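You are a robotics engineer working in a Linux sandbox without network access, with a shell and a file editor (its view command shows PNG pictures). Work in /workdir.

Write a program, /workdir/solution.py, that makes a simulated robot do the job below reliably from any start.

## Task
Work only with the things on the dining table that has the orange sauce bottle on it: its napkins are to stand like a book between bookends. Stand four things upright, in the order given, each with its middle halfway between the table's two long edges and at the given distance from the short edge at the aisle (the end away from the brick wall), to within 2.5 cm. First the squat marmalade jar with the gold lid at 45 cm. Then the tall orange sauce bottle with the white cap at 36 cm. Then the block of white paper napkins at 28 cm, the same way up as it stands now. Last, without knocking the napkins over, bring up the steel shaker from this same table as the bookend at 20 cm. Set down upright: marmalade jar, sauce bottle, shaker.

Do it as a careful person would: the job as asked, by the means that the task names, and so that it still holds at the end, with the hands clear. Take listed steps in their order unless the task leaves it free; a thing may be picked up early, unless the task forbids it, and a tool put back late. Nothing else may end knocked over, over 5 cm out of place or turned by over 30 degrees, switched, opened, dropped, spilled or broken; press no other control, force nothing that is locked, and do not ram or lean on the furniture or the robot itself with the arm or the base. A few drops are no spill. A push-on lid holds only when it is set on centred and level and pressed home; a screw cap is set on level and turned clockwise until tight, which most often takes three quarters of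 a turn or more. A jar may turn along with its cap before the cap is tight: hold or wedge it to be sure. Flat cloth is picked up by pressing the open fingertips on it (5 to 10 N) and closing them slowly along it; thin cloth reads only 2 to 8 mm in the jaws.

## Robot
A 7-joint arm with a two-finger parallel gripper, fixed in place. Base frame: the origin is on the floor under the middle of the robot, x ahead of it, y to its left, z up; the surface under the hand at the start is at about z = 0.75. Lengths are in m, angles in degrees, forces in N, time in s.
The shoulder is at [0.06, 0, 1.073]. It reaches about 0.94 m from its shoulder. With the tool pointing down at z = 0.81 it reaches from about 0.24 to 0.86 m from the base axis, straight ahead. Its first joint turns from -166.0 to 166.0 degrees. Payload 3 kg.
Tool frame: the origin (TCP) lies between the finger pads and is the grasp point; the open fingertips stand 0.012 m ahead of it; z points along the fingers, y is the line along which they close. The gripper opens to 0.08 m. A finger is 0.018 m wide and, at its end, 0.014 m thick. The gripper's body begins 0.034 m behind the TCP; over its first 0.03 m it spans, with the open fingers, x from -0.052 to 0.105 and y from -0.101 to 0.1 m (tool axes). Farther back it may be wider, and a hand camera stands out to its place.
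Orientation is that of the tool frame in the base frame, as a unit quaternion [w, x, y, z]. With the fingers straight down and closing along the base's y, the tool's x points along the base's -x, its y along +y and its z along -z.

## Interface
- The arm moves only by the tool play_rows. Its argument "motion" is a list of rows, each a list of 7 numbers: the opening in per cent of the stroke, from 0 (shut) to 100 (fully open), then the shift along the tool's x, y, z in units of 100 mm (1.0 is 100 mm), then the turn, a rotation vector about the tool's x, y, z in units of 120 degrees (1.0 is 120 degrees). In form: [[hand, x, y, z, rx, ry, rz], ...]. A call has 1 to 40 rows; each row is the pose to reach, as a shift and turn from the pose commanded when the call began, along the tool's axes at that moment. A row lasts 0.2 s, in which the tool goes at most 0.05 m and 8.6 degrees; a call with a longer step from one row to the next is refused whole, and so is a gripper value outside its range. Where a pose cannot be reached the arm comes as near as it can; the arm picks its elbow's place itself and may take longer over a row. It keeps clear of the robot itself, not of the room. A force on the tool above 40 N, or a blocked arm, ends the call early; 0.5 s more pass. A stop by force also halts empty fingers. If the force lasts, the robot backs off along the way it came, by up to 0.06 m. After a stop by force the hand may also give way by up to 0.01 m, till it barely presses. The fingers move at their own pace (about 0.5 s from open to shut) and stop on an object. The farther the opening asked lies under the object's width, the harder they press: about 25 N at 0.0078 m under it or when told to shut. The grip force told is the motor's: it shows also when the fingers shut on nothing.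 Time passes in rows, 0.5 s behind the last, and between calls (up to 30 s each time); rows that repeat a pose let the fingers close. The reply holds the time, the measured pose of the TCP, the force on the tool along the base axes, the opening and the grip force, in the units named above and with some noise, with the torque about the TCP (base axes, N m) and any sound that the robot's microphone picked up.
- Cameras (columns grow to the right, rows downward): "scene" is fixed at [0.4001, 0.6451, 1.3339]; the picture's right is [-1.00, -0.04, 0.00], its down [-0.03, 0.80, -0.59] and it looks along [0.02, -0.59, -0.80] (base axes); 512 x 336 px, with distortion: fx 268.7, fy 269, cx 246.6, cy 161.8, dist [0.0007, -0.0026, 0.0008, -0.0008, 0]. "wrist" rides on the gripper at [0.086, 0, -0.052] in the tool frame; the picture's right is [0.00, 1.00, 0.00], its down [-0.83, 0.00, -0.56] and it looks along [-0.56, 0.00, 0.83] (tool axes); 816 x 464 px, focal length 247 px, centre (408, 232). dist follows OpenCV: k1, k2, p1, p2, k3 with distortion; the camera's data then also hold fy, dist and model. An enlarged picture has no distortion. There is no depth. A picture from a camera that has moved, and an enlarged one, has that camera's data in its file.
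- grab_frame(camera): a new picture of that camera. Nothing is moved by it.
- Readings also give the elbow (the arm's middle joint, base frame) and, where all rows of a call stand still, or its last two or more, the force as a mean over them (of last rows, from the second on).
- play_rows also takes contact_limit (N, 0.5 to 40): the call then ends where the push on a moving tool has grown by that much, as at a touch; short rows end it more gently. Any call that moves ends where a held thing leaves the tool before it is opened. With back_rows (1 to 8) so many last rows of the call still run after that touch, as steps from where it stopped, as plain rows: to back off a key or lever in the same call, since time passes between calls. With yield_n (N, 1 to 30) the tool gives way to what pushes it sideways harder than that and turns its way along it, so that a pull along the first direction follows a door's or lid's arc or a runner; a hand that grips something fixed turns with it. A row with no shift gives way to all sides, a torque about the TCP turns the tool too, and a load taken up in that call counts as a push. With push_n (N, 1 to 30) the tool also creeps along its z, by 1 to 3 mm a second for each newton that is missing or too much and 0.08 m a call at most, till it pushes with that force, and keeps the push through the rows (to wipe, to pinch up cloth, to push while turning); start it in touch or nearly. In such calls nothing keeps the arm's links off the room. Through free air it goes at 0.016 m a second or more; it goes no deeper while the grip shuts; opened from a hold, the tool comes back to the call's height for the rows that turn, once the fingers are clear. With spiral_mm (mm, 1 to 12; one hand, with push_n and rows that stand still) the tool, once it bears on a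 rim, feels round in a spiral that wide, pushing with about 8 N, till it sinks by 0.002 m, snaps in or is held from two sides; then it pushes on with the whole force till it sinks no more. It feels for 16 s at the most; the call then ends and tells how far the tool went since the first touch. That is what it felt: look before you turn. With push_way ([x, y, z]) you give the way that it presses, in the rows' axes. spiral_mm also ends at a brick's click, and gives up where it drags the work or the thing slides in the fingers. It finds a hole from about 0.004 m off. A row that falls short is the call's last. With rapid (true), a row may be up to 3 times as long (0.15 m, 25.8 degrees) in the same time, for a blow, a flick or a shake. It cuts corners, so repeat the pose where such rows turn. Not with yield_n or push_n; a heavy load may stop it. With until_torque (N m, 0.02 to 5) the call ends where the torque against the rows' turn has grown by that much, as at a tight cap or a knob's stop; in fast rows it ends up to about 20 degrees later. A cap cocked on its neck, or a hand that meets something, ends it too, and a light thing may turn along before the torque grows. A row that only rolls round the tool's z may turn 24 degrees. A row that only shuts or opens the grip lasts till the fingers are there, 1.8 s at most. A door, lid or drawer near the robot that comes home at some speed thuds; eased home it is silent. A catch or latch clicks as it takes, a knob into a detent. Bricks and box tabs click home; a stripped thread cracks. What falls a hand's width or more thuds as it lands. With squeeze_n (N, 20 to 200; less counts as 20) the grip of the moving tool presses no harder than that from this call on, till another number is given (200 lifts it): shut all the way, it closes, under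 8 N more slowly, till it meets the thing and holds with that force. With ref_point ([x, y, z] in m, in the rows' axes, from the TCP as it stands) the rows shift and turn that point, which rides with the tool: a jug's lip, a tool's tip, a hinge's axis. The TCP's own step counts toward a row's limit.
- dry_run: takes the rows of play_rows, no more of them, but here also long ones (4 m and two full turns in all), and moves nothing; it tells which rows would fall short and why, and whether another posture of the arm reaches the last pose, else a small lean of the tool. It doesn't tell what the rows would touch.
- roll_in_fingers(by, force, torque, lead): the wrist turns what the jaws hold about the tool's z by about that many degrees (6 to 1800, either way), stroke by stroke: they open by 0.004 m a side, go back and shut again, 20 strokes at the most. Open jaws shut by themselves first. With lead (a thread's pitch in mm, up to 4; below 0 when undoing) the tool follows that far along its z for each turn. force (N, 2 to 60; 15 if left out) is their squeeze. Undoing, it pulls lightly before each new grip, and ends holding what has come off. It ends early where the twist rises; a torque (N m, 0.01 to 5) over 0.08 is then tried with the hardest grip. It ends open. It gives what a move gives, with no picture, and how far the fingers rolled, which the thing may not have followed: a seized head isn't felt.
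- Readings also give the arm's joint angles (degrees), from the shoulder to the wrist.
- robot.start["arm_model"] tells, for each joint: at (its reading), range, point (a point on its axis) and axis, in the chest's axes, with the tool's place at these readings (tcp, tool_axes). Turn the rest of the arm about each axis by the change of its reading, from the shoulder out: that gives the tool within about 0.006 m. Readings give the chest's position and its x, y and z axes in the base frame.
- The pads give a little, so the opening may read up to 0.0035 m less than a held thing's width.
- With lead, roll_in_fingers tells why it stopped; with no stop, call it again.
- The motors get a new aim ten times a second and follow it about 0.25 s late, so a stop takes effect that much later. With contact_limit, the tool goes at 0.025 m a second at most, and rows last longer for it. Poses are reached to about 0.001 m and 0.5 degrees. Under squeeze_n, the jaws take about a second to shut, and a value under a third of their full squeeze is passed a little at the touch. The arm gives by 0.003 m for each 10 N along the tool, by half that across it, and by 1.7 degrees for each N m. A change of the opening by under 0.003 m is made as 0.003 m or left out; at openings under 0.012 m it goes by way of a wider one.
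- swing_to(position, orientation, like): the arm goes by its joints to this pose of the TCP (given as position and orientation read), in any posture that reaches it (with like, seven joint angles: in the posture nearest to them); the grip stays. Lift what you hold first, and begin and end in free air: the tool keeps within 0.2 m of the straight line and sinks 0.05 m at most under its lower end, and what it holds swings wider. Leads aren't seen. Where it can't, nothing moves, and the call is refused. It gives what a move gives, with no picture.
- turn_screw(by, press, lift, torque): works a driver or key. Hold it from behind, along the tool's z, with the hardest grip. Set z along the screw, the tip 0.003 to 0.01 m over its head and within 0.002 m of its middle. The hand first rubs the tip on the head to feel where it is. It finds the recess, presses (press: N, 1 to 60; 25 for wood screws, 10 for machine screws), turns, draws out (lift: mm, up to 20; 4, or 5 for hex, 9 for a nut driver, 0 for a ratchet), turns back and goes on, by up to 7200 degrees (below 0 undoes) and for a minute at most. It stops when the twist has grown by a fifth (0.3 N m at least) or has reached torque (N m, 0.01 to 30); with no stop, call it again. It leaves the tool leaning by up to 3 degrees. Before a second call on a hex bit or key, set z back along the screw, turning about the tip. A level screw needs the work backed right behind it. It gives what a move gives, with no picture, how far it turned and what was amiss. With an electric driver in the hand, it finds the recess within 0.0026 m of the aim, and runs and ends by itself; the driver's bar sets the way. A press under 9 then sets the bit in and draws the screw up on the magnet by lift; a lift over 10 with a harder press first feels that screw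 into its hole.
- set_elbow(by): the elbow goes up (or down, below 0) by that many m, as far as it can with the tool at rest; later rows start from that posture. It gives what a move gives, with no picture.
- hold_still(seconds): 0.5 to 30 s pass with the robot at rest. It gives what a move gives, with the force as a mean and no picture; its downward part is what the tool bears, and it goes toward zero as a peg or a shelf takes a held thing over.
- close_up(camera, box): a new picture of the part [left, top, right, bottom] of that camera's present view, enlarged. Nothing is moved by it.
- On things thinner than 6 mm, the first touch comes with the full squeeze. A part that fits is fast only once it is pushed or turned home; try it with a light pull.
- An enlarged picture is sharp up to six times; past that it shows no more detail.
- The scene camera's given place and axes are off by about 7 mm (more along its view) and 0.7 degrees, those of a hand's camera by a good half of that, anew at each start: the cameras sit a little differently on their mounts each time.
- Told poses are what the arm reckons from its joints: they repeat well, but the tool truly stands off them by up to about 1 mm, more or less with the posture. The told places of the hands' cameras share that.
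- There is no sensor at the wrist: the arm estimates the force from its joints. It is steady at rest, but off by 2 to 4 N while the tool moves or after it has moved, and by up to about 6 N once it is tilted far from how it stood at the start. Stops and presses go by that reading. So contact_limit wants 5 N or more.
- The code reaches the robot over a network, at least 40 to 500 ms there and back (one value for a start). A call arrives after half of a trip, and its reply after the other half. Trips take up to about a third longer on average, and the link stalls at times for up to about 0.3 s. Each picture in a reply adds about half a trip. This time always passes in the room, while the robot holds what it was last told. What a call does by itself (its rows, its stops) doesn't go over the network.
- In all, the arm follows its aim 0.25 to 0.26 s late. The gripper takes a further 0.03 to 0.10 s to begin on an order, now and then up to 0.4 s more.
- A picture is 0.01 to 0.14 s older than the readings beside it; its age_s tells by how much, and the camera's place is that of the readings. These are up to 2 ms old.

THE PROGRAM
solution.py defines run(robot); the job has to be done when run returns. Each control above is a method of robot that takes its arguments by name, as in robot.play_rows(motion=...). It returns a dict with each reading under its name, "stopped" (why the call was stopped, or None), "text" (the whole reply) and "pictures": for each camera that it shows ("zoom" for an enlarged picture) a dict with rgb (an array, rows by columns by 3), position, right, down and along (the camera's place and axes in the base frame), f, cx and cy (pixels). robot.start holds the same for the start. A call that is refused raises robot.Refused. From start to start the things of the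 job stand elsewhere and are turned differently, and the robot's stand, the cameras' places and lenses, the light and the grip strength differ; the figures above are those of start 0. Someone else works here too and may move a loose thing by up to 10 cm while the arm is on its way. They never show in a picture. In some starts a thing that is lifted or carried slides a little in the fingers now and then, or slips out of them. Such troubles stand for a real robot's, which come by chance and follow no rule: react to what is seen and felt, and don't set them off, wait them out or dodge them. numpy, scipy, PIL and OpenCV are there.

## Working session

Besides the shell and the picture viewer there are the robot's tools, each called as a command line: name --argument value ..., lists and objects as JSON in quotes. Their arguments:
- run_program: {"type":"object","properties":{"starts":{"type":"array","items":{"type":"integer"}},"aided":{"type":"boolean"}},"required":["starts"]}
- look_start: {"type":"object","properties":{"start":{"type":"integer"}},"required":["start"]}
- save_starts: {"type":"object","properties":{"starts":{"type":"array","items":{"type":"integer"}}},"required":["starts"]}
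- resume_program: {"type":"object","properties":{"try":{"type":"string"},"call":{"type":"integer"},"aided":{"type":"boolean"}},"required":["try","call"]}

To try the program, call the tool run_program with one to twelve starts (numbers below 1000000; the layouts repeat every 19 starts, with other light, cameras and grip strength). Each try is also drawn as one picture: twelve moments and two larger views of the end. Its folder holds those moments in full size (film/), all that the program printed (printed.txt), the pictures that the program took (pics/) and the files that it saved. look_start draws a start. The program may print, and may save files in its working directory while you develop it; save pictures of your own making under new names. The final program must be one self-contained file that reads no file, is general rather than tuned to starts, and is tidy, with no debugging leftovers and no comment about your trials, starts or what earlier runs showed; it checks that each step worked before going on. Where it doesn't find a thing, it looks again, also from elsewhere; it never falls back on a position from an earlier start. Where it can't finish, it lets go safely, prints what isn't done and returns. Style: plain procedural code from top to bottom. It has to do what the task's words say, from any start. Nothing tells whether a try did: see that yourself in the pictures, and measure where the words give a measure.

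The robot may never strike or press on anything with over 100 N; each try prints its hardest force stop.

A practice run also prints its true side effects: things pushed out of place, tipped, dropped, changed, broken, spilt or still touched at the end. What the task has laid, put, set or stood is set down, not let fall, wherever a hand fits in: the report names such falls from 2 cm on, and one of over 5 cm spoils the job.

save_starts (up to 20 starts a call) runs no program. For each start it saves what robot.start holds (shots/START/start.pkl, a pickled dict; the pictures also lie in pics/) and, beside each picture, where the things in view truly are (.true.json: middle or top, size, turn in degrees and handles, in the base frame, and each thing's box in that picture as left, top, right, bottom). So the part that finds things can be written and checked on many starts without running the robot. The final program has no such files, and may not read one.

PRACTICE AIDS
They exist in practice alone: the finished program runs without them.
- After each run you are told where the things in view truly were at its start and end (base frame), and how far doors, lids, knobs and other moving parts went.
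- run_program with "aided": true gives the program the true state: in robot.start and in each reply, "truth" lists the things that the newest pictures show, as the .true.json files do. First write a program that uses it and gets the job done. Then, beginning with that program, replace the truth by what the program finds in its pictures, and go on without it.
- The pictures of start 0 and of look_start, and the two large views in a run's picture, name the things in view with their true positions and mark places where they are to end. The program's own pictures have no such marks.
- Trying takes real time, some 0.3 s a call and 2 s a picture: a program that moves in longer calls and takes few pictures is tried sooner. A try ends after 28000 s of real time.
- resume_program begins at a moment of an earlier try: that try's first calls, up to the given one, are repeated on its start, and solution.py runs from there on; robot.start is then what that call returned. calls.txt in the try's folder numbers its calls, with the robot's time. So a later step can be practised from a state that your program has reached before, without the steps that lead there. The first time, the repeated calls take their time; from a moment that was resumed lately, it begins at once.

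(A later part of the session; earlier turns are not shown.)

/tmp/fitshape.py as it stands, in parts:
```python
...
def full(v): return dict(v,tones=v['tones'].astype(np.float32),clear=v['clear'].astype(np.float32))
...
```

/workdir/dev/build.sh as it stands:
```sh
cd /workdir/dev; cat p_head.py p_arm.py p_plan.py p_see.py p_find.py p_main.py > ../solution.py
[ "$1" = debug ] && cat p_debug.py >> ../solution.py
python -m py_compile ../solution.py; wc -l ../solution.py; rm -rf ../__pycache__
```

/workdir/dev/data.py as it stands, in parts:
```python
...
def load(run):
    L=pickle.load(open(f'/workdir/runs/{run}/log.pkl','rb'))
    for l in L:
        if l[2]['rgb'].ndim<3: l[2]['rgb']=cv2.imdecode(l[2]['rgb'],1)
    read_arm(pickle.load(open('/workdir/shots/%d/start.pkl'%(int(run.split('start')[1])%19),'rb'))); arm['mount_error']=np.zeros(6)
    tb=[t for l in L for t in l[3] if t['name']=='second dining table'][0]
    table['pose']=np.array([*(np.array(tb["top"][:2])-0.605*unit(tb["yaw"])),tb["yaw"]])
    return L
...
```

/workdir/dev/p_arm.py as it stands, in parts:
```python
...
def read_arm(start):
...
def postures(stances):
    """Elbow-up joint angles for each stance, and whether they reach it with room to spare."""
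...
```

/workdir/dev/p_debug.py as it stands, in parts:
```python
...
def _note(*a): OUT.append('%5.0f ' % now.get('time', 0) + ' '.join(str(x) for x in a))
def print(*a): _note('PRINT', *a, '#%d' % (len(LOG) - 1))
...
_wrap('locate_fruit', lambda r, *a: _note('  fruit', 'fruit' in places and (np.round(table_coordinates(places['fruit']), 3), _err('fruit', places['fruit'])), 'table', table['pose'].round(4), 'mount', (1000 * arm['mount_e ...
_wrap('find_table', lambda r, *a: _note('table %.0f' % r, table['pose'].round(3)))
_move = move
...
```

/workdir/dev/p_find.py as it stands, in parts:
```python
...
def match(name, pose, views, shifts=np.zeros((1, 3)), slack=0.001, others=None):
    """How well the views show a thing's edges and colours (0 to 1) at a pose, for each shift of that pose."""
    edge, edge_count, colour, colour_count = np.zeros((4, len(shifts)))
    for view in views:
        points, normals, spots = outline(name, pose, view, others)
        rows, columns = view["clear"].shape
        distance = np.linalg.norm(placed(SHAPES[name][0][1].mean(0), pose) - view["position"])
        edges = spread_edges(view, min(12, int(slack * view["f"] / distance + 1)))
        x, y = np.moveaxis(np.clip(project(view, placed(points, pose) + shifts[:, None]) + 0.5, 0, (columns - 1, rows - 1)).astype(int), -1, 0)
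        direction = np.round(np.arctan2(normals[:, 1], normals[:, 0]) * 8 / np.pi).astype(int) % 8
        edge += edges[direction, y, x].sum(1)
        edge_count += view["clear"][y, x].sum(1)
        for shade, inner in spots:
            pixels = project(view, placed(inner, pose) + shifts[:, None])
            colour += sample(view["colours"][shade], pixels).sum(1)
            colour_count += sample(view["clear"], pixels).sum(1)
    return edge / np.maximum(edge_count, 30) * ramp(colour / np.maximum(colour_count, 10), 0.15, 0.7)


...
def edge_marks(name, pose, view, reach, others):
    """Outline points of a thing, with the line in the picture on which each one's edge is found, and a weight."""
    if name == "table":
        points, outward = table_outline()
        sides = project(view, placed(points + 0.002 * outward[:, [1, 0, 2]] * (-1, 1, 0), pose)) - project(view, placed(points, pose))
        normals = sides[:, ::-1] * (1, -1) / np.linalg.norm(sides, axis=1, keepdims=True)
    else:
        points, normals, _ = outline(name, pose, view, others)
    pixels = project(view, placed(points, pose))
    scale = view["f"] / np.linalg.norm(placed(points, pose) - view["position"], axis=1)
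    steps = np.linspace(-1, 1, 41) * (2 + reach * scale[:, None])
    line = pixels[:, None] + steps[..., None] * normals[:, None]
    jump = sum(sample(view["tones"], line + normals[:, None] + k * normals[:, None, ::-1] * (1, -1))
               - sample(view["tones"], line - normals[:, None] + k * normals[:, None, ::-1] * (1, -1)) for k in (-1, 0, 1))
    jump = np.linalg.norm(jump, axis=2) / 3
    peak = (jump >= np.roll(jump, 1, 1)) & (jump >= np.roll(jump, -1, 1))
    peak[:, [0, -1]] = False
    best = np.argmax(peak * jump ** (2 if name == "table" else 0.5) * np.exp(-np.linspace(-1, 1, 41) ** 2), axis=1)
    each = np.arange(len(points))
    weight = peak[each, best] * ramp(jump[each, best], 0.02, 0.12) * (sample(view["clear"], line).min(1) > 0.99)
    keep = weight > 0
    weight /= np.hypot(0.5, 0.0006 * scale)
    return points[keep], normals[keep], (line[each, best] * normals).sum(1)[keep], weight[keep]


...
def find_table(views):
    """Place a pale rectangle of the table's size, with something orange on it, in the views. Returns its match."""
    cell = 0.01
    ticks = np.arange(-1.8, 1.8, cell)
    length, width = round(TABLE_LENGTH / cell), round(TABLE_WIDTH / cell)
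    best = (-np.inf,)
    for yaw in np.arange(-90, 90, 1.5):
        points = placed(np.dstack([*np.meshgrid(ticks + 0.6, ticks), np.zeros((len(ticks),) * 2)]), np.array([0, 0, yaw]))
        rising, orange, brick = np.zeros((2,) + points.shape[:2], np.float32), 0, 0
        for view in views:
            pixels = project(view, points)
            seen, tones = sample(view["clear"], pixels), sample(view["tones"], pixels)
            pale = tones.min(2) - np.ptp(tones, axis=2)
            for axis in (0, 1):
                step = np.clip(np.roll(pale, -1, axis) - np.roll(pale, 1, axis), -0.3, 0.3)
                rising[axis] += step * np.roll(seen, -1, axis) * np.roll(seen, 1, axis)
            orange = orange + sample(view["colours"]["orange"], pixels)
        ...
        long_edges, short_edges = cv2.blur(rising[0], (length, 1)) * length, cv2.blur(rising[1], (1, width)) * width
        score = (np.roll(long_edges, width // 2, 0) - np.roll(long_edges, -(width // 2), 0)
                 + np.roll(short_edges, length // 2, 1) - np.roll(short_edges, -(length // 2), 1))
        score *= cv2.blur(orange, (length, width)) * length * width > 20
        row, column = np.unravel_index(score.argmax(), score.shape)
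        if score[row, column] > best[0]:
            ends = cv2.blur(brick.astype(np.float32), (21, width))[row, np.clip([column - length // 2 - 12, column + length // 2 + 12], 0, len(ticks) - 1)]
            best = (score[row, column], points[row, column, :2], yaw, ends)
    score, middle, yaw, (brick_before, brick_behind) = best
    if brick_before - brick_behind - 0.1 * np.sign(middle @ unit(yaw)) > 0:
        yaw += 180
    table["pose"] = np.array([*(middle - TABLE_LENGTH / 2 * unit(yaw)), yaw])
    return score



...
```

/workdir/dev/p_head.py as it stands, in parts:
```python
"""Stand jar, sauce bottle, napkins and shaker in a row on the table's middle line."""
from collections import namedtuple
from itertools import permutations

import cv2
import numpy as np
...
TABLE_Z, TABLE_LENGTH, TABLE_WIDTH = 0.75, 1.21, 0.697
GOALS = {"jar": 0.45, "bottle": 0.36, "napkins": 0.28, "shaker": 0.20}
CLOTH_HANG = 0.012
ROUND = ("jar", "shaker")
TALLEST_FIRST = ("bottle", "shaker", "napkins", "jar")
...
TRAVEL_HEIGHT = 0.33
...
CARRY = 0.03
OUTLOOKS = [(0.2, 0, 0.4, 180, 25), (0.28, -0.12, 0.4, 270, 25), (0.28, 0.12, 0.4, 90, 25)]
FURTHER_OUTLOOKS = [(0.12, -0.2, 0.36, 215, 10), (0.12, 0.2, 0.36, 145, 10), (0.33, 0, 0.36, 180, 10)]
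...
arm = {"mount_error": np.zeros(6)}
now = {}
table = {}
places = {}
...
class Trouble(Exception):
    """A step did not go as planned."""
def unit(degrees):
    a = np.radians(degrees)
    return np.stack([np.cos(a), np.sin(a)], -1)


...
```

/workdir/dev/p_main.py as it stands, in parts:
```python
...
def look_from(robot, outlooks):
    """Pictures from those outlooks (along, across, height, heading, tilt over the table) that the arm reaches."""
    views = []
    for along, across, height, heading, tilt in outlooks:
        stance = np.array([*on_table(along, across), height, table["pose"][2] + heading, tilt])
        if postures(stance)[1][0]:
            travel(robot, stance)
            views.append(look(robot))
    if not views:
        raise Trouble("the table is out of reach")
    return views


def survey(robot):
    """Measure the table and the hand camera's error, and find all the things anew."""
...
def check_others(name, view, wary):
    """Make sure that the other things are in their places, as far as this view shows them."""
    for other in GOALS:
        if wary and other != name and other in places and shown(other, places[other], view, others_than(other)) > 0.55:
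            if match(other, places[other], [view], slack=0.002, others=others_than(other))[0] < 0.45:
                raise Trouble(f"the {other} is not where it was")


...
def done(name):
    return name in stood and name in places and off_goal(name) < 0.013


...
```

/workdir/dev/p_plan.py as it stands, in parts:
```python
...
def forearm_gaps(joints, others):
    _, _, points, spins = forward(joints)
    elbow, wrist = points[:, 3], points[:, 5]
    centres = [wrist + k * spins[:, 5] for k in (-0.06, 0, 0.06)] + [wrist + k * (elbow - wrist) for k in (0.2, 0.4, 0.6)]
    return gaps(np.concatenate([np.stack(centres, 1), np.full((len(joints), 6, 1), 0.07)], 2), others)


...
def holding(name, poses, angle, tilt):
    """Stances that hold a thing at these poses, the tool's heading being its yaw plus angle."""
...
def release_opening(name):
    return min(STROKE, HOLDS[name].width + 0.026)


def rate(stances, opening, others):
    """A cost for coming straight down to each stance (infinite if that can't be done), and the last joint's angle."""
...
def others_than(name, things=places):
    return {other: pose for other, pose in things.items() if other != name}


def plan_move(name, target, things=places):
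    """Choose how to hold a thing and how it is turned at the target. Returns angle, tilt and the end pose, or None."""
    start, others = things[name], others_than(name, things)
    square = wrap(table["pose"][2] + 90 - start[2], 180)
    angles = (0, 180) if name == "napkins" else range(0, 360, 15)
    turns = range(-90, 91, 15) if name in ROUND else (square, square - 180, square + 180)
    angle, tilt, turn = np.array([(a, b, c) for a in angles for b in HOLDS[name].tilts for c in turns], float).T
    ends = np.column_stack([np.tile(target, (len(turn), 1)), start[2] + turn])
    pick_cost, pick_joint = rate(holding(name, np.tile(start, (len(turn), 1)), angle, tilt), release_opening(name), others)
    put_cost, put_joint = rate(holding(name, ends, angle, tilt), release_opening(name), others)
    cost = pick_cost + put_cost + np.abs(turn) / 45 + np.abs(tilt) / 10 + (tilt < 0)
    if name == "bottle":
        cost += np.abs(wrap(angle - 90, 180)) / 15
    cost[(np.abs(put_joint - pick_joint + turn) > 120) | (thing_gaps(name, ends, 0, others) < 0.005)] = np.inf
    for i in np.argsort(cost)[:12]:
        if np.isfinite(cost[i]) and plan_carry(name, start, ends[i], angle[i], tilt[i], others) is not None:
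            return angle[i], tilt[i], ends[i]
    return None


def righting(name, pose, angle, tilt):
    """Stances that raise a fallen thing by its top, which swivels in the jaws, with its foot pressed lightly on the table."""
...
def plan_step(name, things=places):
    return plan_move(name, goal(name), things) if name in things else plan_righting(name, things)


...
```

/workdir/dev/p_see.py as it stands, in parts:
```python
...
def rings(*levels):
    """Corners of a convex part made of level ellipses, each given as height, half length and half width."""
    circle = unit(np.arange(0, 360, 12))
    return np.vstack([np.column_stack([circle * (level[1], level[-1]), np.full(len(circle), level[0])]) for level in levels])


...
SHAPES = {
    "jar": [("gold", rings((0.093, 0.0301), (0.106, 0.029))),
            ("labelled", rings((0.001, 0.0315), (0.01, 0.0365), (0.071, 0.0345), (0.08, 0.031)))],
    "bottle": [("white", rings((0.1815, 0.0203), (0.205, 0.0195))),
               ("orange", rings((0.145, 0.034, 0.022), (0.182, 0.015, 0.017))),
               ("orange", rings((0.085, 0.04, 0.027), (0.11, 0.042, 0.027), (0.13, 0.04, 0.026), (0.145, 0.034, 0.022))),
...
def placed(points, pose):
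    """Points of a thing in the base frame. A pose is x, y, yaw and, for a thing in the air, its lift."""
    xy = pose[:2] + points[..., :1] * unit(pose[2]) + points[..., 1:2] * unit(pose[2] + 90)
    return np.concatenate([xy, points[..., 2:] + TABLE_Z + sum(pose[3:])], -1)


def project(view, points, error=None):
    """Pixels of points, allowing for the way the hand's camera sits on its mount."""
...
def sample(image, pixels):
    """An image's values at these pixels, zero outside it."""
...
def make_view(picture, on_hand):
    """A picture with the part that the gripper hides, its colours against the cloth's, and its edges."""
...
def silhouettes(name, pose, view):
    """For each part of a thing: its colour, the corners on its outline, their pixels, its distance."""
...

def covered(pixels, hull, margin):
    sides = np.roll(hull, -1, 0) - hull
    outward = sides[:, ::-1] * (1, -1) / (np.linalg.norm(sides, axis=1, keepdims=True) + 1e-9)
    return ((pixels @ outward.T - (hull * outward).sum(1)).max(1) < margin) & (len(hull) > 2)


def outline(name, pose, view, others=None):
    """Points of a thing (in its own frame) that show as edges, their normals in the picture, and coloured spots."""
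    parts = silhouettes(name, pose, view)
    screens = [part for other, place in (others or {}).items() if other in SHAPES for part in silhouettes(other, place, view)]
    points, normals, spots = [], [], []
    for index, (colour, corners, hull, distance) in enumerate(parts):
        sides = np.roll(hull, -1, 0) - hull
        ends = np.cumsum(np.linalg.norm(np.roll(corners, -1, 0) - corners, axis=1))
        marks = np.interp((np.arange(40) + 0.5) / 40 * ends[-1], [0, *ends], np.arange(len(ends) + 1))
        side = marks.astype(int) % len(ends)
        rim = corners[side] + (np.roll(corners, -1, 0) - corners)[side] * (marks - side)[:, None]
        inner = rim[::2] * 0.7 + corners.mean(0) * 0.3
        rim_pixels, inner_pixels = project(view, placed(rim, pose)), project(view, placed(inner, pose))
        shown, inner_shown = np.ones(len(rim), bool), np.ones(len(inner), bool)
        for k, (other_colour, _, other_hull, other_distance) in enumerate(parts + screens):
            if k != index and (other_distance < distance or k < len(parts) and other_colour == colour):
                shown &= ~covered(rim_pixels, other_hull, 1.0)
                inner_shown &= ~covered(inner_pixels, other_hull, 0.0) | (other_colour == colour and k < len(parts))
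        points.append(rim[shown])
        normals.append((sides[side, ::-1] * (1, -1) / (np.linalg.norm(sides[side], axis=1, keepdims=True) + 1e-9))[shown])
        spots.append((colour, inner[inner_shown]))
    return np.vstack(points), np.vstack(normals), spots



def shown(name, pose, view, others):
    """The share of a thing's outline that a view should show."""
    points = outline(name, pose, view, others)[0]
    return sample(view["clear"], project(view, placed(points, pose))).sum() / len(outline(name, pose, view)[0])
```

```bash
cd /workdir; cat /tmp/t16.py; cat dev/data.py; python /tmp/t16.py 019_start58:33,34; grep -n -B3 -A6 "near 33" runs/019_start58/out.txt runs/019_start58/*/out.txt 2>/dev/null | head -40
```

```text
exec(open('/workdir/dev/data.py').read())
import re
ims=[]
for a in sys.argv[1:]:
    run,idx=a.split(':'); L=load(run); out=open(f'/workdir/runs/{run}/out.txt').read()
    arm['mount_error']=np.array(re.search(r'mount \[(.*)\]',out)[1].split(),float)*1e-3
    for i in map(int,idx.split(',')):
        l=L[i]; T={n:(p if abs(p[3])>0.004 else p[:3]) for n,p in truth_of(l).items()}
        v=view_of(l); im=draw(v,T,1); cv2.putText(im,'%s %d'%(run,i),(20,30),0,0.6,(0,0,255),2); ims.append(im)
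        print(run,i,{n:round(float(match(n,p,[v])[0]),2) for n,p in T.items() if n in SHAPES})
cv2.imwrite('/tmp/v.png',grid(ims,2))
import pickle,glob,json,time,sys,os
src=''.join(open('/workdir/dev/'+f).read() for f in ('p_head.py','p_arm.py','p_plan.py','p_see.py','p_find.py') if os.path.exists('/workdir/dev/'+f))
exec(src)
np.set_printoptions(suppress=True,precision=4,linewidth=200)
NAMES={"orange marmalade jar":"jar","burger sauce bottle":"bottle","paper napkins":"napkins","oregano shaker":"shaker","fruit box":"fruit"}
def load(run):
    L=pickle.load(open(f'/workdir/runs/{run}/log.pkl','rb'))
    for l in L:
        if l[2]['rgb'].ndim<3: l[2]['rgb']=cv2.imdecode(l[2]['rgb'],1)
    read_arm(pickle.load(open('/workdir/shots/%d/start.pkl'%(int(run.split('start')[1])%19),'rb'))); arm['mount_error']=np.zeros(6)
    tb=[t for l in L for t in l[3] if t['name']=='second dining table'][0]
    table['pose']=np.array([*(np.array(tb["top"][:2])-0.605*unit(tb["yaw"])),tb["yaw"]])
    return L
def view_of(l):
    now.update(l[1]); return make_view(l[2],'scene' not in l[0])
def truth_of(l):
    return {NAMES[t['name']]:np.array([*t['centre'][:2],t['yaw'],t['centre'][2]-0.75-{'jar':.0513,'bottle':.0978,'napkins':.062,'shaker':.065,'fruit':.03}[NAMES[t['name']]]]) for t in l[3] if t['name'] in NAMES and t['tilt']<4}
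def draw(view,things,k=2):
    im=cv2.resize(view['rgb'][:,:,::-1],None,fx=k,fy=k,interpolation=cv2.INTER_CUBIC)
    for c in cv2.findContours(view['clear'].astype(np.uint8),cv2.RETR_LIST,cv2.CHAIN_APPROX_SIMPLE)[0]: cv2.polylines(im,[c*k],True,(0,255,0),1)
    for n,p in things.items():
        if n not in SHAPES: continue
        pts,nr,spots=outline(n,p,view,{o:q for o,q in things.items() if o!=n})
        for x,y in project(view,placed(pts,p)): cv2.circle(im,(int((x+.5)*k),int((y+.5)*k)),1,(255,0,0),-1)
    return im
def grid(ims,cols):
    ims=list(ims)
    while len(ims)%cols: ims.append(0*ims[0])
    return np.vstack([np.hstack(ims[i:i+cols]) for i in range(0,len(ims),cols)])
019_start58 33 {'jar': 0.8, 'bottle': 0.79, 'napkins': 0.61, 'shaker': 0.88}
019_start58 34 {'jar': 0.79, 'bottle': 0.83, 'napkins': 0.75, 'shaker': 0.87}
runs/019_start58/out.txt-34-  122   call 69 STOP stopped in row 16: the force on the tool changed by as much  [0.3, 0.6, -3.6] h 0.182 w 0.0396
runs/019_start58/out.txt-35-  131   obs 32 c73 bottle shift 3 err [ 0. -1.] [ 0.35  -0.001]
runs/019_start58/out.txt-36-  131 MOVE napkins hd 270 tilt 40 [0.289 0.199] -> [ 0.268 -0.   ]
runs/019_start58/out.txt:37:  136   near 33 napkins 0.69 err [-30.  29.]
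runs/019_start58/out.txt-38-  136   obs 33 c76 napkins shift 41 err [-30.  29.] [0.291 0.24 ]
runs/019_start58/out.txt-39-  136 MOVE napkins hd 270 tilt 40 [0.291 0.24 ] -> [ 0.268 -0.   ]
runs/019_start58/out.txt-40-  138   obs 34 c78 napkins shift 40 err [-1.  2.] [0.292 0.2  ]
runs/019_start58/out.txt-41-  138 MOVE napkins hd 270 tilt 40 [0.292 0.2  ] -> [ 0.268 -0.   ]
runs/019_start58/out.txt-42-  139   obs 35 c80 napkins shift 1 err [-1.  1.] [0.291 0.2  ]
runs/019_start58/out.txt-43-  142   obs 36 c82 napkins shift 1 err [-1.  1.] [0.291 0.199]
```

View /tmp/v.png

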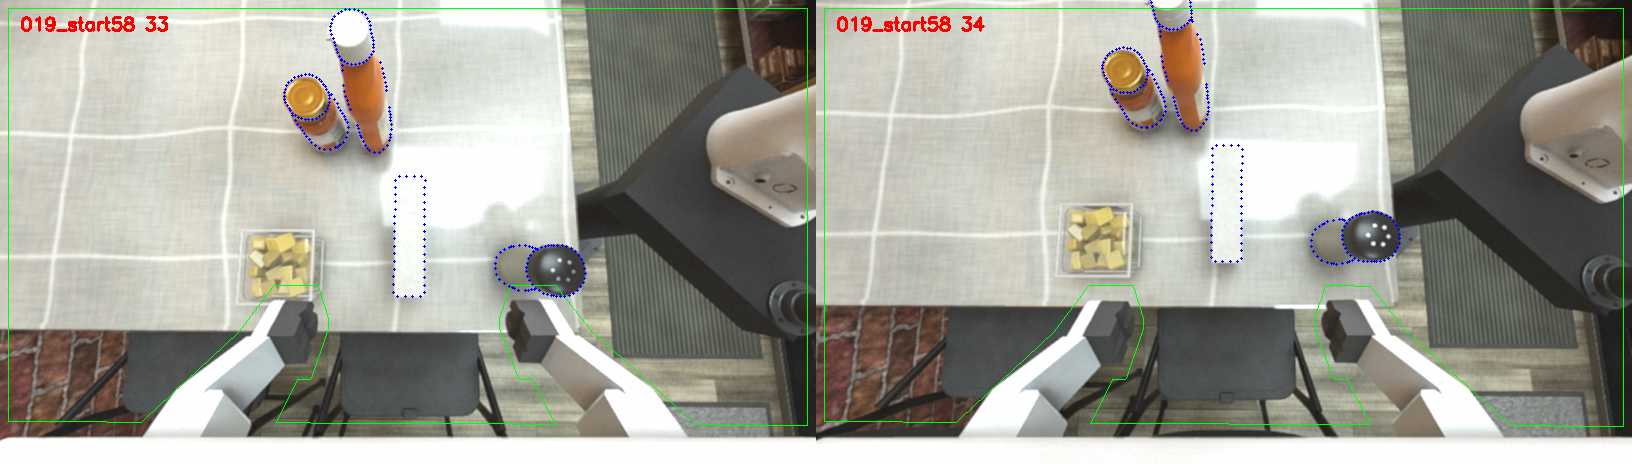

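```bash
cd /workdir; python - <<'E'
import re
def sub(f, a, b):
    s=open('dev/'+f).read(); assert s.count(a)==1,(f,a,s.count(a)); open('dev/'+f,'w').write(s.replace(a,b))
sub('p_head.py','''"""Stand jar, sauce bottle, napkins and shaker in a row on the table's middle line."""''',
'''"""Stand jar, sauce bottle, napkins and shaker in a row on the table's middle line.

The table and the things are found by fitting their outlines to the hand camera's pictures. Each thing is gripped
at its top, carried low and watched on the way, lowered till it stands, and measured again where it was put.
"""''')
sub('p_head.py','''CLOTH_HANG = 0.012
''','''CLOTH_HANG = 0.012  # how far the hanging cloth stands out beyond the edge that is seen from above
''')
sub('p_head.py','''OUTLOOKS = [(0.2, 0, 0.4''','''# Where the hand looks from: distance from the aisle edge and from the middle line, height, heading, tilt.
OUTLOOKS = [(0.2, 0, 0.4''')
sub('p_main.py','''"""Pictures from those outlooks (along, across, height, heading, tilt over the table) that the arm reaches."""''','''"""Pictures from those outlooks that the arm reaches."""''')
sub('p_find.py',''' in the views. Returns its match."""''',''' in the views."""''')
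sub('p_find.py','''    score, middle, yaw, (brick_before, brick_behind) = best''','''    _, middle, yaw, (brick_before, brick_behind) = best''')
sub('p_find.py','''    table["pose"] = np.array([*(middle - TABLE_LENGTH / 2 * unit(yaw)), yaw])
    return score
''','''    table["pose"] = np.array([*(middle - TABLE_LENGTH / 2 * unit(yaw)), yaw])
''')
sub('p_find.py','def shown(name, pose, view, others):','def share_in_view(name, pose, view, others):')
sub('p_main.py','''        if wary and other != name and other in places and shown(other, places[other], view, others_than(other)) > 0.55:
            if match(other, places[other], [view], slack=0.002, others=others_than(other))[0] < 0.45:
                raise Trouble(f"the {other} is not where it was")''','''        if wary and other != name and other in places:
            pose, rest = places[other], others_than(other)
            if share_in_view(other, pose, view, rest) > 0.55 and match(other, pose, [view], slack=0.002, others=rest)[0] < 0.45:
                raise Trouble(f"the {other} is not where it was")''')
sub('p_debug.py',"_note('table %.0f' % r, table","_note('table', table")
for f in ('p_head.py','p_arm.py','p_plan.py','p_see.py','p_find.py','p_main.py'):
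    s=open('dev/'+f).read().strip('\n')
    s=re.sub(r'\n{4,}','\n\n\n',s)
    open('dev/'+f,'w').write(('' if f=='p_head.py' else '\n\n')+s+'\n')
E
sh dev/build.sh; awk 'length>120{print FILENAME": "FNR": "length}' solution.py | wc -l; awk 'length>120{print FNR": "$0}' solution.py; python -m pyflakes solution.py 2>&1 | head; python -m pycodestyle --max-line-length=120 solution.py 2>&1 | head -3; grep -n "shown" /tmp/*.py dev/*.py | grep -v p_see | head
```

```text
983 ../solution.py
26
149:         step += (slopes @ np.linalg.solve(slopes.transpose(0, 2, 1) @ slopes + 4e-4 * np.eye(6), rest[..., None]))[..., 0]
262:     centres = [wrist + k * spins[:, 5] for k in (-0.06, 0, 0.06)] + [wrist + k * (elbow - wrist) for k in (0.2, 0.4, 0.6)]
293:     high_joints, high_reached = postures(np.column_stack([stances[:, :2], np.full(len(stances), TRAVEL_HEIGHT), stances[:, 3:]]))
304:     bows = [np.zeros(2)] + [length * unit(table["pose"][2] + way) for length in (0.1, 0.22, 0.36) for way in range(0, 360, 45)]
327:             if reached.all() and np.abs(np.diff(joints, axis=0)).max() < 30 and forearm_gaps(joints, others).min() > 0.004:
344:     pick_cost, pick_joint = rate(holding(name, np.tile(start, (len(turn), 1)), angle, tilt), release_opening(name), others)
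357:     """Stances that raise a fallen thing by its top, which swivels in the jaws, with its foot pressed lightly on the table."""
371:     costs = [rate(righting(name, things[shape], *plan), release_opening(name), others_than(shape, things))[0].sum() for plan in plans]
384:     """Choose a neighbour to set aside, alone or as the first of two, so that a thing can be moved. Returns it and its plan."""
404:     return np.vstack([np.column_stack([circle * (level[1], level[-1]), np.full(len(circle), level[0])]) for level in levels])
408:     return np.array([(x * half_length, y * half_width, z) for z in heights for x, y in ((-1, -1), (1, -1), (1, 1), (-1, 1))])
413:     return [(colour.replace("orange", "labelled"), corners[:, [2, 0, 1]] + (-middle, 0, radius)) for colour, corners in parts]
421:                ("orange", rings((0.085, 0.04, 0.027), (0.11, 0.042, 0.027), (0.13, 0.04, 0.026), (0.145, 0.034, 0.022))),
469:         solids = [[(x, side * y, z) for x in (-0.010, 0.010) for z, *ys in part for y in ys] for side in (-1, 1) for part in (tip, root)]
524:     screens = [part for other, place in (others or {}).items() if other in SHAPES for part in silhouettes(other, place, view)]
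540:         normals.append((sides[side, ::-1] * (1, -1) / (np.linalg.norm(sides[side], axis=1, keepdims=True) + 1e-9))[shown])
568:         x, y = np.moveaxis(np.clip(project(view, placed(points, pose) + shifts[:, None]) + 0.5, 0, (columns - 1, rows - 1)).astype(int), -1, 0)
590:         sides = project(view, placed(points + 0.002 * outward[:, [1, 0, 2]] * (-1, 1, 0), pose)) - project(view, placed(points, pose))
599:                - sample(view["tones"], line - normals[:, None] + k * normals[:, None, ::-1] * (1, -1)) for k in (-1, 0, 1))
621:                 points, normals, found, weight = edge_marks(name, poses[name], view, reach, others_than(name, {**places, **poses}))
641:         poses = {name: poses[name] + change[3 * i:3 * i + 3] @ nudge * (1, 1, name not in ROUND) for i, name in enumerate(names)}
668:     yaws = [0] if name in ROUND else {"bottle": range(0, 180, 30), "napkins": range(0, 180, 9)}.get(name, range(0, 360, 12))
681:         points = placed(np.dstack([*np.meshgrid(ticks + 0.6, ticks), np.zeros((len(ticks),) * 2)]), np.array([0, 0, yaw]))
698:             ends = cv2.blur(brick.astype(np.float32), (21, width))[row, np.clip([column - length // 2 - 12, column + length // 2 + 12], 0, len(ticks) - 1)]
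946:             waiting = [name for name in GOALS if not done(name) and (name not in made_way_for or done(made_way_for[name]))]
981:             print(f"Done: {name} at {100 * (along + CLOTH_HANG):.1f} cm, {100 * abs(across):.1f} cm off the middle line.")
python3.13: No module named pyflakes
python3.13: No module named pycodestyle
/tmp/t10.py:12:            o=others_than(n,T); sh=shown(n,T[n],v,o)
/tmp/t10.py:17:            if shown(n,q,v,o)>0.6 and inside_table(q)>0.03: neg[n].append(search_near(n,[v],q,0.012,o)[1])
/tmp/t15.py:13:            sh=shown(n,T[n],v,others_than(n))
dev/p_main.py:58:        if wary and other != name and other in places and shown(other, places[other], view, others_than(other)) > 0.55:Traceback (most recent call last):
  File "<stdin>", line 22, in <module>
  File "<stdin>", line 3, in sub
AssertionError: ('p_find.py', 'def shown(name, pose, view, others):', 0)
```

```bash
cd /workdir; cp solution.py /tmp/before_tidy.py; python - <<'E'
import re
FILES=('p_head.py','p_arm.py','p_plan.py','p_see.py','p_find.py','p_main.py')
def sub(a, b, files=FILES):
    hits=[f for f in files if a in open('dev/'+f).read()]
    assert len(hits)==1,(a,hits)
    s=open('dev/'+hits[0]).read(); assert s.count(a)==1,(a,s.count(a)); open('dev/'+hits[0],'w').write(s.replace(a,b))
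sub('def shown(name, pose, view, others):','def share_in_view(name, pose, view, others):')
sub('''        if wary and other != name and other in places and shown(other, places[other], view, others_than(other)) > 0.55:
            if match(other, places[other], [view], slack=0.002, others=others_than(other))[0] < 0.45:
                raise Trouble(f"the {other} is not where it was")''','''        if wary and other != name and other in places:
            pose, rest = places[other], others_than(other)
            in_view = share_in_view(other, pose, view, rest) > 0.55
            if in_view and match(other, pose, [view], slack=0.002, others=rest)[0] < 0.45:
                raise Trouble(f"the {other} is not where it was")''')
sub("_note('table %.0f' % r, table","_note('table', table",('p_debug.py',))
sub('''        step += (slopes @ np.linalg.solve(slopes.transpose(0, 2, 1) @ slopes + 4e-4 * np.eye(6), rest[..., None]))[..., 0]
''','''        damped = slopes.transpose(0, 2, 1) @ slopes + 4e-4 * np.eye(6)
        step += (slopes @ np.linalg.solve(damped, rest[..., None]))[..., 0]
''')
sub('''    centres = [wrist + k * spins[:, 5] for k in (-0.06, 0, 0.06)] + [wrist + k * (elbow - wrist) for k in (0.2, 0.4, 0.6)]
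''','''    centres = [wrist + k * spins[:, 5] for k in (-0.06, 0, 0.06)]
    centres += [wrist + k * (elbow - wrist) for k in (0.2, 0.4, 0.6)]
''')
sub('''    high_joints, high_reached = postures(np.column_stack([stances[:, :2], np.full(len(stances), TRAVEL_HEIGHT), stances[:, 3:]]))
''','''    high_joints, high_reached = postures(stances * (1, 1, 0, 1, 1) + (0, 0, TRAVEL_HEIGHT, 0, 0))
''')
sub('''    bows = [np.zeros(2)] + [length * unit(table["pose"][2] + way) for length in (0.1, 0.22, 0.36) for way in range(0, 360, 45)]
''','''    ways = unit(table["pose"][2] + np.arange(0, 360, 45))
    bows = [np.zeros(2), *(0.1 * ways), *(0.22 * ways), *(0.36 * ways)]
''')
sub('''            if reached.all() and np.abs(np.diff(joints, axis=0)).max() < 30 and forearm_gaps(joints, others).min() > 0.004:
''','''            smooth = np.abs(np.diff(joints, axis=0)).max() < 30
            if reached.all() and smooth and forearm_gaps(joints, others).min() > 0.004:
''')
sub('''    ends = np.column_stack([np.tile(target, (len(turn), 1)), start[2] + turn])
    pick_cost, pick_joint = rate(holding(name, np.tile(start, (len(turn), 1)), angle, tilt), release_opening(name), others)
''','''    starts = np.tile(start, (len(turn), 1))
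    ends = np.column_stack([np.tile(target, (len(turn), 1)), start[2] + turn])
    pick_cost, pick_joint = rate(holding(name, starts, angle, tilt), release_opening(name), others)
''')
sub('''    """Stances that raise a fallen thing by its top, which swivels in the jaws, with its foot pressed lightly on the table."""''',
'''    """Stances that raise a fallen thing by its top, which swivels in the jaws while its foot stays on the table."""''')
sub('''    costs = [rate(righting(name, things[shape], *plan), release_opening(name), others_than(shape, things))[0].sum() for plan in plans]
''','''    others = others_than(shape, things)
    costs = [rate(righting(name, things[shape], *plan), release_opening(name), others)[0].sum() for plan in plans]
''')
sub('''    """Choose a neighbour to set aside, alone or as the first of two, so that a thing can be moved. Returns it and its plan."""''',
'''    """A neighbour to set aside, alone or as the first of two, so that a thing can be moved, and the plan for it."""''')
sub('''    return np.vstack([np.column_stack([circle * (level[1], level[-1]), np.full(len(circle), level[0])]) for level in levels])
''','''    return np.array([(x * level[1], y * level[-1], level[0]) for level in levels for x, y in circle])
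''')
sub('''    return np.array([(x * half_length, y * half_width, z) for z in heights for x, y in ((-1, -1), (1, -1), (1, 1), (-1, 1))])
''','''    square = ((-1, -1), (1, -1), (1, 1), (-1, 1))
    return np.array([(x * half_length, y * half_width, z) for z in heights for x, y in square])
''')
sub('''    return [(colour.replace("orange", "labelled"), corners[:, [2, 0, 1]] + (-middle, 0, radius)) for colour, corners in parts]
''','''    return [(colour.replace("orange", "labelled"), corners[:, [2, 0, 1]] + (-middle, 0, radius))
            for colour, corners in parts]
''')
sub('''               ("orange", rings((0.085, 0.04, 0.027), (0.11, 0.042, 0.027), (0.13, 0.04, 0.026), (0.145, 0.034, 0.022))),
''','''               ("orange", rings((0.085, 0.04, 0.027), (0.11, 0.042, 0.027), (0.13, 0.04, 0.026),
                                (0.145, 0.034, 0.022))),
''')
sub('''        solids = [[(x, side * y, z) for x in (-0.010, 0.010) for z, *ys in part for y in ys] for side in (-1, 1) for part in (tip, root)]
''','''        solids = [[(x, side * y, z) for x in (-0.010, 0.010) for z, *ys in part for y in ys]
                  for side in (-1, 1) for part in (tip, root)]
''')
sub('''    screens = [part for other, place in (others or {}).items() if other in SHAPES for part in silhouettes(other, place, view)]
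''','''    screens = [part for other, place in (others or {}).items() if other in SHAPES
               for part in silhouettes(other, place, view)]
''')
sub('''def covered(pixels, hull, margin):
    sides = np.roll(hull, -1, 0) - hull
    outward = sides[:, ::-1] * (1, -1) / (np.linalg.norm(sides, axis=1, keepdims=True) + 1e-9)
''','''def normals_of(sides):
    return sides[:, ::-1] * (1, -1) / (np.linalg.norm(sides, axis=1, keepdims=True) + 1e-9)


def covered(pixels, hull, margin):
    outward = normals_of(np.roll(hull, -1, 0) - hull)
''')
sub('''        sides = np.roll(hull, -1, 0) - hull
        ends = np.cumsum''','''        ends = np.cumsum''')
sub('''        normals.append((sides[side, ::-1] * (1, -1) / (np.linalg.norm(sides[side], axis=1, keepdims=True) + 1e-9))[shown])
''','''        normals.append(normals_of(np.roll(hull, -1, 0) - hull)[side][shown])
''')
sub('''        x, y = np.moveaxis(np.clip(project(view, placed(points, pose) + shifts[:, None]) + 0.5, 0, (columns - 1, rows - 1)).astype(int), -1, 0)
''','''        pixels = project(view, placed(points, pose) + shifts[:, None])
        x, y = np.moveaxis(np.clip(pixels + 0.5, 0, (columns - 1, rows - 1)).astype(int), -1, 0)
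''')
sub('''        sides = project(view, placed(points + 0.002 * outward[:, [1, 0, 2]] * (-1, 1, 0), pose)) - project(view, placed(points, pose))
        normals = sides[:, ::-1] * (1, -1) / np.linalg.norm(sides, axis=1, keepdims=True)
''','''        ahead = points + 0.002 * outward[:, [1, 0, 2]] * (-1, 1, 0)
        normals = normals_of(project(view, placed(ahead, pose)) - project(view, placed(points, pose)))
''')
sub('''    jump = sum(sample(view["tones"], line + normals[:, None] + k * normals[:, None, ::-1] * (1, -1))
               - sample(view["tones"], line - normals[:, None] + k * normals[:, None, ::-1] * (1, -1)) for k in (-1, 0, 1))
''','''    out, beside = normals[:, None], normals[:, None, ::-1] * (1, -1)
    jump = sum(sample(view["tones"], line + out + k * beside) - sample(view["tones"], line - out + k * beside)
               for k in (-1, 0, 1))
''')
sub('''            for view in views:
                points, normals, found, weight = edge_marks(name, poses[name], view, reach, others_than(name, {**places, **poses}))
''','''            others = others_than(name, {**places, **poses})
            for view in views:
                points, normals, found, weight = edge_marks(name, poses[name], view, reach, others)
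''')
sub('''        poses = {name: poses[name] + change[3 * i:3 * i + 3] @ nudge * (1, 1, name not in ROUND) for i, name in enumerate(names)}
''','''        poses = {name: poses[name] + change[3 * i:3 * i + 3] @ nudge * (1, 1, name not in ROUND)
                 for i, name in enumerate(names)}
''')
sub('''    yaws = [0] if name in ROUND else {"bottle": range(0, 180, 30), "napkins": range(0, 180, 9)}.get(name, range(0, 360, 12))
''','''    upright_yaws = {"jar": [0], "bottle": range(0, 180, 30), "napkins": range(0, 180, 9), "shaker": [0]}
    yaws = upright_yaws.get(name, range(0, 360, 12))
''')
sub('''    best = (-np.inf,)
    for yaw in np.arange(-90, 90, 1.5):
        points = placed(np.dstack([*np.meshgrid(ticks + 0.6, ticks), np.zeros((len(ticks),) * 2)]), np.array([0, 0, yaw]))
''','''    grid = np.dstack([*np.meshgrid(ticks + 0.6, ticks), np.zeros((len(ticks),) * 2)])
    best = (-np.inf,)
    for yaw in np.arange(-90, 90, 1.5):
        points = placed(grid, np.array([0, 0, yaw]))
''')
sub('''            ends = cv2.blur(brick.astype(np.float32), (21, width))[row, np.clip([column - length // 2 - 12, column + length // 2 + 12], 0, len(ticks) - 1)]
''','''            beyond = np.clip([column - length // 2 - 12, column + length // 2 + 12], 0, len(ticks) - 1)
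            ends = cv2.blur(brick.astype(np.float32), (21, width))[row, beyond]
''')
sub('''            waiting = [name for name in GOALS if not done(name) and (name not in made_way_for or done(made_way_for[name]))]
''','''            waiting = [name for name in GOALS
                       if not done(name) and (name not in made_way_for or done(made_way_for[name]))]
''')
sub('''            print(f"Done: {name} at {100 * (along + CLOTH_HANG):.1f} cm, {100 * abs(across):.1f} cm off the middle line.")
''','''            print(f"Done: {name} at {100 * (along + CLOTH_HANG):.1f} cm, {100 * abs(across):.1f} cm off the middle.")
''')
for f in FILES:
    s=open('dev/'+f).read().strip('\n')
    s=re.sub(r'\n{4,}','\n\n\n',s)
    open('dev/'+f,'w').write(('' if f=='p_head.py' else '\n\n')+s+'\n')
E
sh dev/build.sh; awk 'length>120{print FNR": "$0}' solution.py
cat > /tmp/cmp.py <<'E'
import pickle,numpy as np,cv2,importlib.util,sys
def mod(p):
    s=importlib.util.spec_from_file_location('m'+str(hash(p)%999),p); m=importlib.util.module_from_spec(s); s.loader.exec_module(m); return m
res=[]
for p in ('/tmp/before_tidy.py','/workdir/solution.py'):
    m=mod(p); out=[]
    for run in ('019_start58','019_start61'):
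        L=pickle.load(open(f'/workdir/runs/{run}/log.pkl','rb'))
        for l in L[:7]: l[2]['rgb']=cv2.imdecode(l[2]['rgb'],1)
        m.table.clear(); m.places.clear(); m.arm['mount_error']=np.zeros(6)
        m.read_arm(pickle.load(open('/workdir/shots/%d/start.pkl'%(int(run.split('start')[1])%19),'rb')))
        def view(l): m.now.update(l[1]); return m.make_view(l[2],'scene' not in l[0])
        m.find_table([view(l) for l in L[:3]])
        views=[view(l) for l in L[3:7] if 'look_from' in l[0]]
        m.look_from=lambda r,o: views
        m.survey(None)
        out+= [*m.table['pose'],*np.concatenate(list(m.places.values()))]
        for n in m.GOALS:
            pl=m.plan_step(n); out+=[0] if pl is None else [pl[0],pl[1],*pl[2]]
        m.check_others('jar',views[0],True)
    res.append(np.array(out))
print(len(res[0]),np.abs(res[0]-res[1]).max())
E
python -B /tmp/cmp.py; python - <<'E'
import ast,re
s=open('/workdir/solution.py').read(); t=ast.parse(s)
for n in t.body:
    names=[n.name] if hasattr(n,'name') else [x.id for g in getattr(n,'targets',[]) for x in ast.walk(g) if isinstance(x,ast.Name)]
    for k in names:
        if len(re.findall(r'\b'+k+r'\b',s))<2: print('unused',k)
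print(re.findall(r'open\(|pickle|truth|json',s))
E
```

```text
1005 ../solution.py
64 6.434106580854859e-10
unused run
[]
```

run_program --starts '[100,101,102,103,104,105,106,107,108,109,110,111]' --aided false

```text
start 100: the simulator could not run this start; take another

start 101: the simulator could not run this start; take another

start 102: the program ran to its end; ended at 303 s after 143 calls; force stops 0; side effects: none; picture: runs/020_start102/film.png
truly, at the start (base frame, m): orange marmalade jar middle [0.621, 0.257, 0.801], turned -124.0 degrees; second dining table top [0.7, 0.601, 0.75], turned 45.0 degrees; burger sauce bottle middle [0.433, 0.26, 0.848], turned 135.0 degrees; paper napkins middle [0.388, 0.407, 0.812], turned 135.0 degrees; oregano shaker middle [0.177, 0.417, 0.815], turned 45.0 degrees; burger sauce bottle flip lid middle [0.433, 0.26, 0.95], turned to -0.0 degrees (shut 0.0, open 150.0); lid middle [0.621, 0.257, 0.849], turned -124.0 degrees
truly, at the end (base frame, m): orange marmalade jar middle [0.582, 0.478, 0.801], turned -124.0 degrees; second dining table top [0.7, 0.601, 0.75], turned 45.0 degrees; burger sauce bottle middle [0.515, 0.417, 0.848], turned 137.0 degrees; paper napkins middle [0.461, 0.361, 0.812], turned 135.0 degrees; oregano shaker middle [0.404, 0.303, 0.815], turned 45.0 degrees; burger sauce bottle flip lid middle [0.516, 0.417, 0.95], turned to -0.0 degrees (shut 0.0, open 150.0); lid middle [0.582, 0.478, 0.849], turned -124.0 degrees; fruit box middle [0.446, 0.686, 0.78], turned 45.0 degrees
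truly, parts that move: burger sauce bottle flip lid turns from 0 (shut) to 150 (open) degrees: -0 at the start, -0 to -0 on the way, -0 at the end
Done: jar at 45.0 cm, 0.2 cm off the middle.
Done: bottle at 35.9 cm, 0.1 cm off the middle.
Done: napkins at 28.1 cm, 0.0 cm off the middle.
Done: shaker at 20.0 cm, 0.0 cm off the middle.

start 103: the program ran to its end; ended at 387 s after 181 calls; force stops 0; side effects: none; picture: runs/020_start103/film.png
truly, at the start (base frame, m): orange marmalade jar middle [0.745, 0.385, 0.801], turned -42.0 degrees; second dining table top [0.771, 0.601, 0.75], turned 45.0 degrees; burger sauce bottle middle [0.558, 0.138, 0.848], turned 135.0 degrees; paper napkins middle [0.431, 0.4, 0.812], turned 135.0 degrees; oregano shaker middle [0.247, 0.417, 0.815], turned 45.0 degrees; burger sauce bottle flip lid middle [0.558, 0.138, 0.95], turned to -0.0 degrees (shut 0.0, open 150.0)
truly, at the end (base frame, m): orange marmalade jar middle [0.652, 0.479, 0.801], turned -42.0 degrees; second dining table top [0.771, 0.601, 0.75], turned 45.0 degrees; burger sauce bottle middle [0.59, 0.416, 0.848], turned 136.0 degrees; paper napkins middle [0.532, 0.36, 0.812], turned 134.0 degrees; oregano shaker middle [0.475, 0.303, 0.815], turned 41.0 degrees; burger sauce bottle flip lid middle [0.59, 0.416, 0.95], turned to -0.0 degrees (shut 0.0, open 150.0); lid middle [0.652, 0.479, 0.849], turned -42.0 degrees; fruit box middle [0.516, 0.686, 0.78], turned 45.0 degrees
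truly, parts that move: burger sauce bottle flip lid turns from 0 (shut) to 150 (open) degrees: -0 at the start, -0 to -0 on the way, -0 at the end
Carrying the shaker is broken off.
Done: jar at 45.0 cm, 0.2 cm off the middle.
Done: bottle at 36.1 cm, 0.2 cm off the middle.
Done: napkins at 28.1 cm, 0.1 cm off the middle.
Done: shaker at 20.0 cm, 0.1 cm off the middle.

start 104: the program ran to its end; ended at 344 s after 136 calls; force stops 0; side effects: none; picture: runs/020_start104/film.png
truly, at the start (base frame, m): orange marmalade jar middle [0.749, 0.351, 0.801], turned 40.0 degrees; second dining table top [0.771, 0.601, 0.75], turned 45.0 degrees; burger sauce bottle middle [0.537, 0.219, 0.848], turned 135.0 degrees; paper napkins middle [0.455, 0.405, 0.812], turned 135.0 degrees; oregano shaker middle [0.247, 0.417, 0.815], turned 45.0 degrees
truly, at the end (base frame, m): orange marmalade jar middle [0.651, 0.481, 0.801], turned 40.0 degrees; second dining table top [0.771, 0.601, 0.75], turned 45.0 degrees; burger sauce bottle middle [0.588, 0.418, 0.848], turned 136.0 degrees; paper napkins middle [0.532, 0.36, 0.812], turned 135.0 degrees; oregano shaker middle [0.474, 0.304, 0.815], turned 45.0 degrees; burger sauce bottle flip lid middle [0.589, 0.419, 0.95], turned to -0.0 degrees (shut 0.0, open 150.0); lid middle [0.651, 0.481, 0.849], turned 40.0 degrees; fruit box middle [0.516, 0.686, 0.78], turned 45.0 degrees
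truly, parts that move: burger sauce bottle flip lid turns from 0 (shut) to 150 (open) degrees: -0 at the start, -0 to -0 on the way, -0 at the end
Done: jar at 45.1 cm, 0.0 cm off the middle.
Done: bottle at 36.2 cm, 0.0 cm off the middle.
Done: napkins at 28.1 cm, 0.2 cm off the middle.
Done: shaker at 20.0 cm, 0.1 cm off the middle.

start 105: the simulator could not run this start; take another

start 106: the simulator could not run this start; take another

start 107: the simulator could not run this start; take another

start 108: the program ran to its end; ended at 276 s after 143 calls; force stops 0; side effects: none; picture: runs/020_start108/film.png
truly, at the start (base frame, m): orange marmalade jar middle [0.753, 0.482, 0.801], turned -157.0 degrees; second dining table top [0.7, 0.672, 0.75], turned 45.0 degrees; burger sauce bottle middle [0.576, 0.243, 0.848], turned 135.0 degrees; paper napkins middle [0.367, 0.5, 0.812], turned 135.0 degrees; oregano shaker middle [0.177, 0.488, 0.815], turned 45.0 degrees; burger sauce bottle flip lid middle [0.577, 0.243, 0.95], turned to -0.0 degrees (shut 0.0, open 150.0); lid middle [0.753, 0.482, 0.849], turned -157.0 degrees
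truly, at the end (base frame, m): orange marmalade jar middle [0.58, 0.553, 0.801], turned -158.0 degrees; second dining table top [0.7, 0.672, 0.75], turned 45.0 degrees; burger sauce bottle middle [0.517, 0.488, 0.848], turned 134.0 degrees; paper napkins middle [0.463, 0.431, 0.812], turned 135.0 degrees; oregano shaker middle [0.404, 0.375, 0.815], turned 45.0 degrees; burger sauce bottle flip lid middle [0.517, 0.488, 0.95], turned to -0.0 degrees (shut 0.0, open 150.0); lid middle [0.58, 0.553, 0.849], turned -158.0 degrees; fruit box middle [0.445, 0.757, 0.78], turned 45.0 degrees
truly, parts that move: burger sauce bottle flip lid turns from 0 (shut) to 150 (open) degrees: -0 at the start, -0 to -0 on the way, -0 at the end
Done: jar at 45.1 cm, 0.0 cm off the middle.
Done: bottle at 36.0 cm, 0.1 cm off the middle.
Done: napkins at 28.2 cm, 0.3 cm off the middle.
Done: shaker at 20.2 cm, 0.1 cm off the middle.

start 109: the program ran to its end; ended at 436 s after 183 calls; force stops 0; side effects: none; picture: runs/020_start109/film.png
truly, at the start (base frame, m): orange marmalade jar middle [0.726, 0.288, 0.801], turned 53.0 degrees; second dining table top [0.771, 0.601, 0.75], turned 45.0 degrees; burger sauce bottle middle [0.55, 0.182, 0.848], turned 135.0 degrees; paper napkins middle [0.417, 0.394, 0.812], turned 135.0 degrees; oregano shaker middle [0.248, 0.417, 0.815], turned 45.0 degrees; burger sauce bottle flip lid middle [0.55, 0.183, 0.95], turned to -0.0 degrees (shut 0.0, open 150.0)
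truly, at the end (base frame, m): orange marmalade jar middle [0.649, 0.482, 0.801], turned 51.0 degrees; second dining table top [0.771, 0.601, 0.75], turned 45.0 degrees; burger sauce bottle middle [0.587, 0.419, 0.848], turned 136.0 degrees; paper napkins middle [0.53, 0.36, 0.812], turned 135.0 degrees; oregano shaker middle [0.473, 0.303, 0.815], turned 40.0 degrees; burger sauce bottle flip lid middle [0.587, 0.419, 0.95], turned to -0.0 degrees (shut 0.0, open 150.0); lid middle [0.649, 0.482, 0.849], turned 51.0 degrees; fruit box middle [0.516, 0.686, 0.78], turned 45.0 degrees
truly, parts that move: burger sauce bottle flip lid turns from 0 (shut) to 150 (open) degrees: -0 at the start, -0 to -0 on the way, -0 at the end
Done: jar at 45.0 cm, 0.2 cm off the middle.
Done: bottle at 36.1 cm, 0.1 cm off the middle.
Done: napkins at 27.9 cm, 0.0 cm off the middle.
Done: shaker at 19.9 cm, 0.0 cm off the middle.

start 110: the simulator could not run this start; take another

start 111: the program ran to its end; ended at 370 s after 198 calls; force stops 0; side effects: none; picture: runs/020_start111/film.png
truly, at the start (base frame, m): orange marmalade jar middle [0.53, 0.38, 0.801], turned -49.0 degrees; second dining table top [0.771, 0.672, 0.75], turned 45.0 degrees; burger sauce bottle middle [0.518, 0.284, 0.848], turned 135.0 degrees; paper napkins middle [0.44, 0.486, 0.812], turned 135.0 degrees; oregano shaker middle [0.248, 0.488, 0.815], turned 45.0 degrees; burger sauce bottle flip lid middle [0.518, 0.284, 0.95], turned to -0.0 degrees (shut 0.0, open 150.0); lid middle [0.53, 0.38, 0.849], turned -49.0 degrees
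truly, at the end (base frame, m): orange marmalade jar middle [0.652, 0.549, 0.801], turned -140.0 degrees; second dining table top [0.771, 0.672, 0.75], turned 45.0 degrees; burger sauce bottle middle [0.587, 0.488, 0.848], turned 131.0 degrees; paper napkins middle [0.531, 0.431, 0.812], turned 135.0 degrees; oregano shaker middle [0.473, 0.373, 0.815], turned 45.0 degrees; burger sauce bottle flip lid middle [0.587, 0.488, 0.95], turned to -0.0 degrees (shut 0.0, open 150.0); lid middle [0.652, 0.549, 0.849], turned -140.0 degrees; fruit box middle [0.516, 0.756, 0.78], turned 45.0 degrees
truly, parts that move: burger sauce bottle flip lid turns from 0 (shut) to 150 (open) degrees: -0 at the start, -0 to 0.1 on the way, -0 at the end
Carrying the bottle is broken off.
Carrying the napkins is broken off.
Carrying the napkins is broken off.
Done: jar at 45.1 cm, 0.2 cm off the middle.
Done: bottle at 35.9 cm, 0.0 cm off the middle.
Done: napkins at 28.0 cm, 0.0 cm off the middle.
Done: shaker at 19.9 cm, 0.0 cm off the middle.
```

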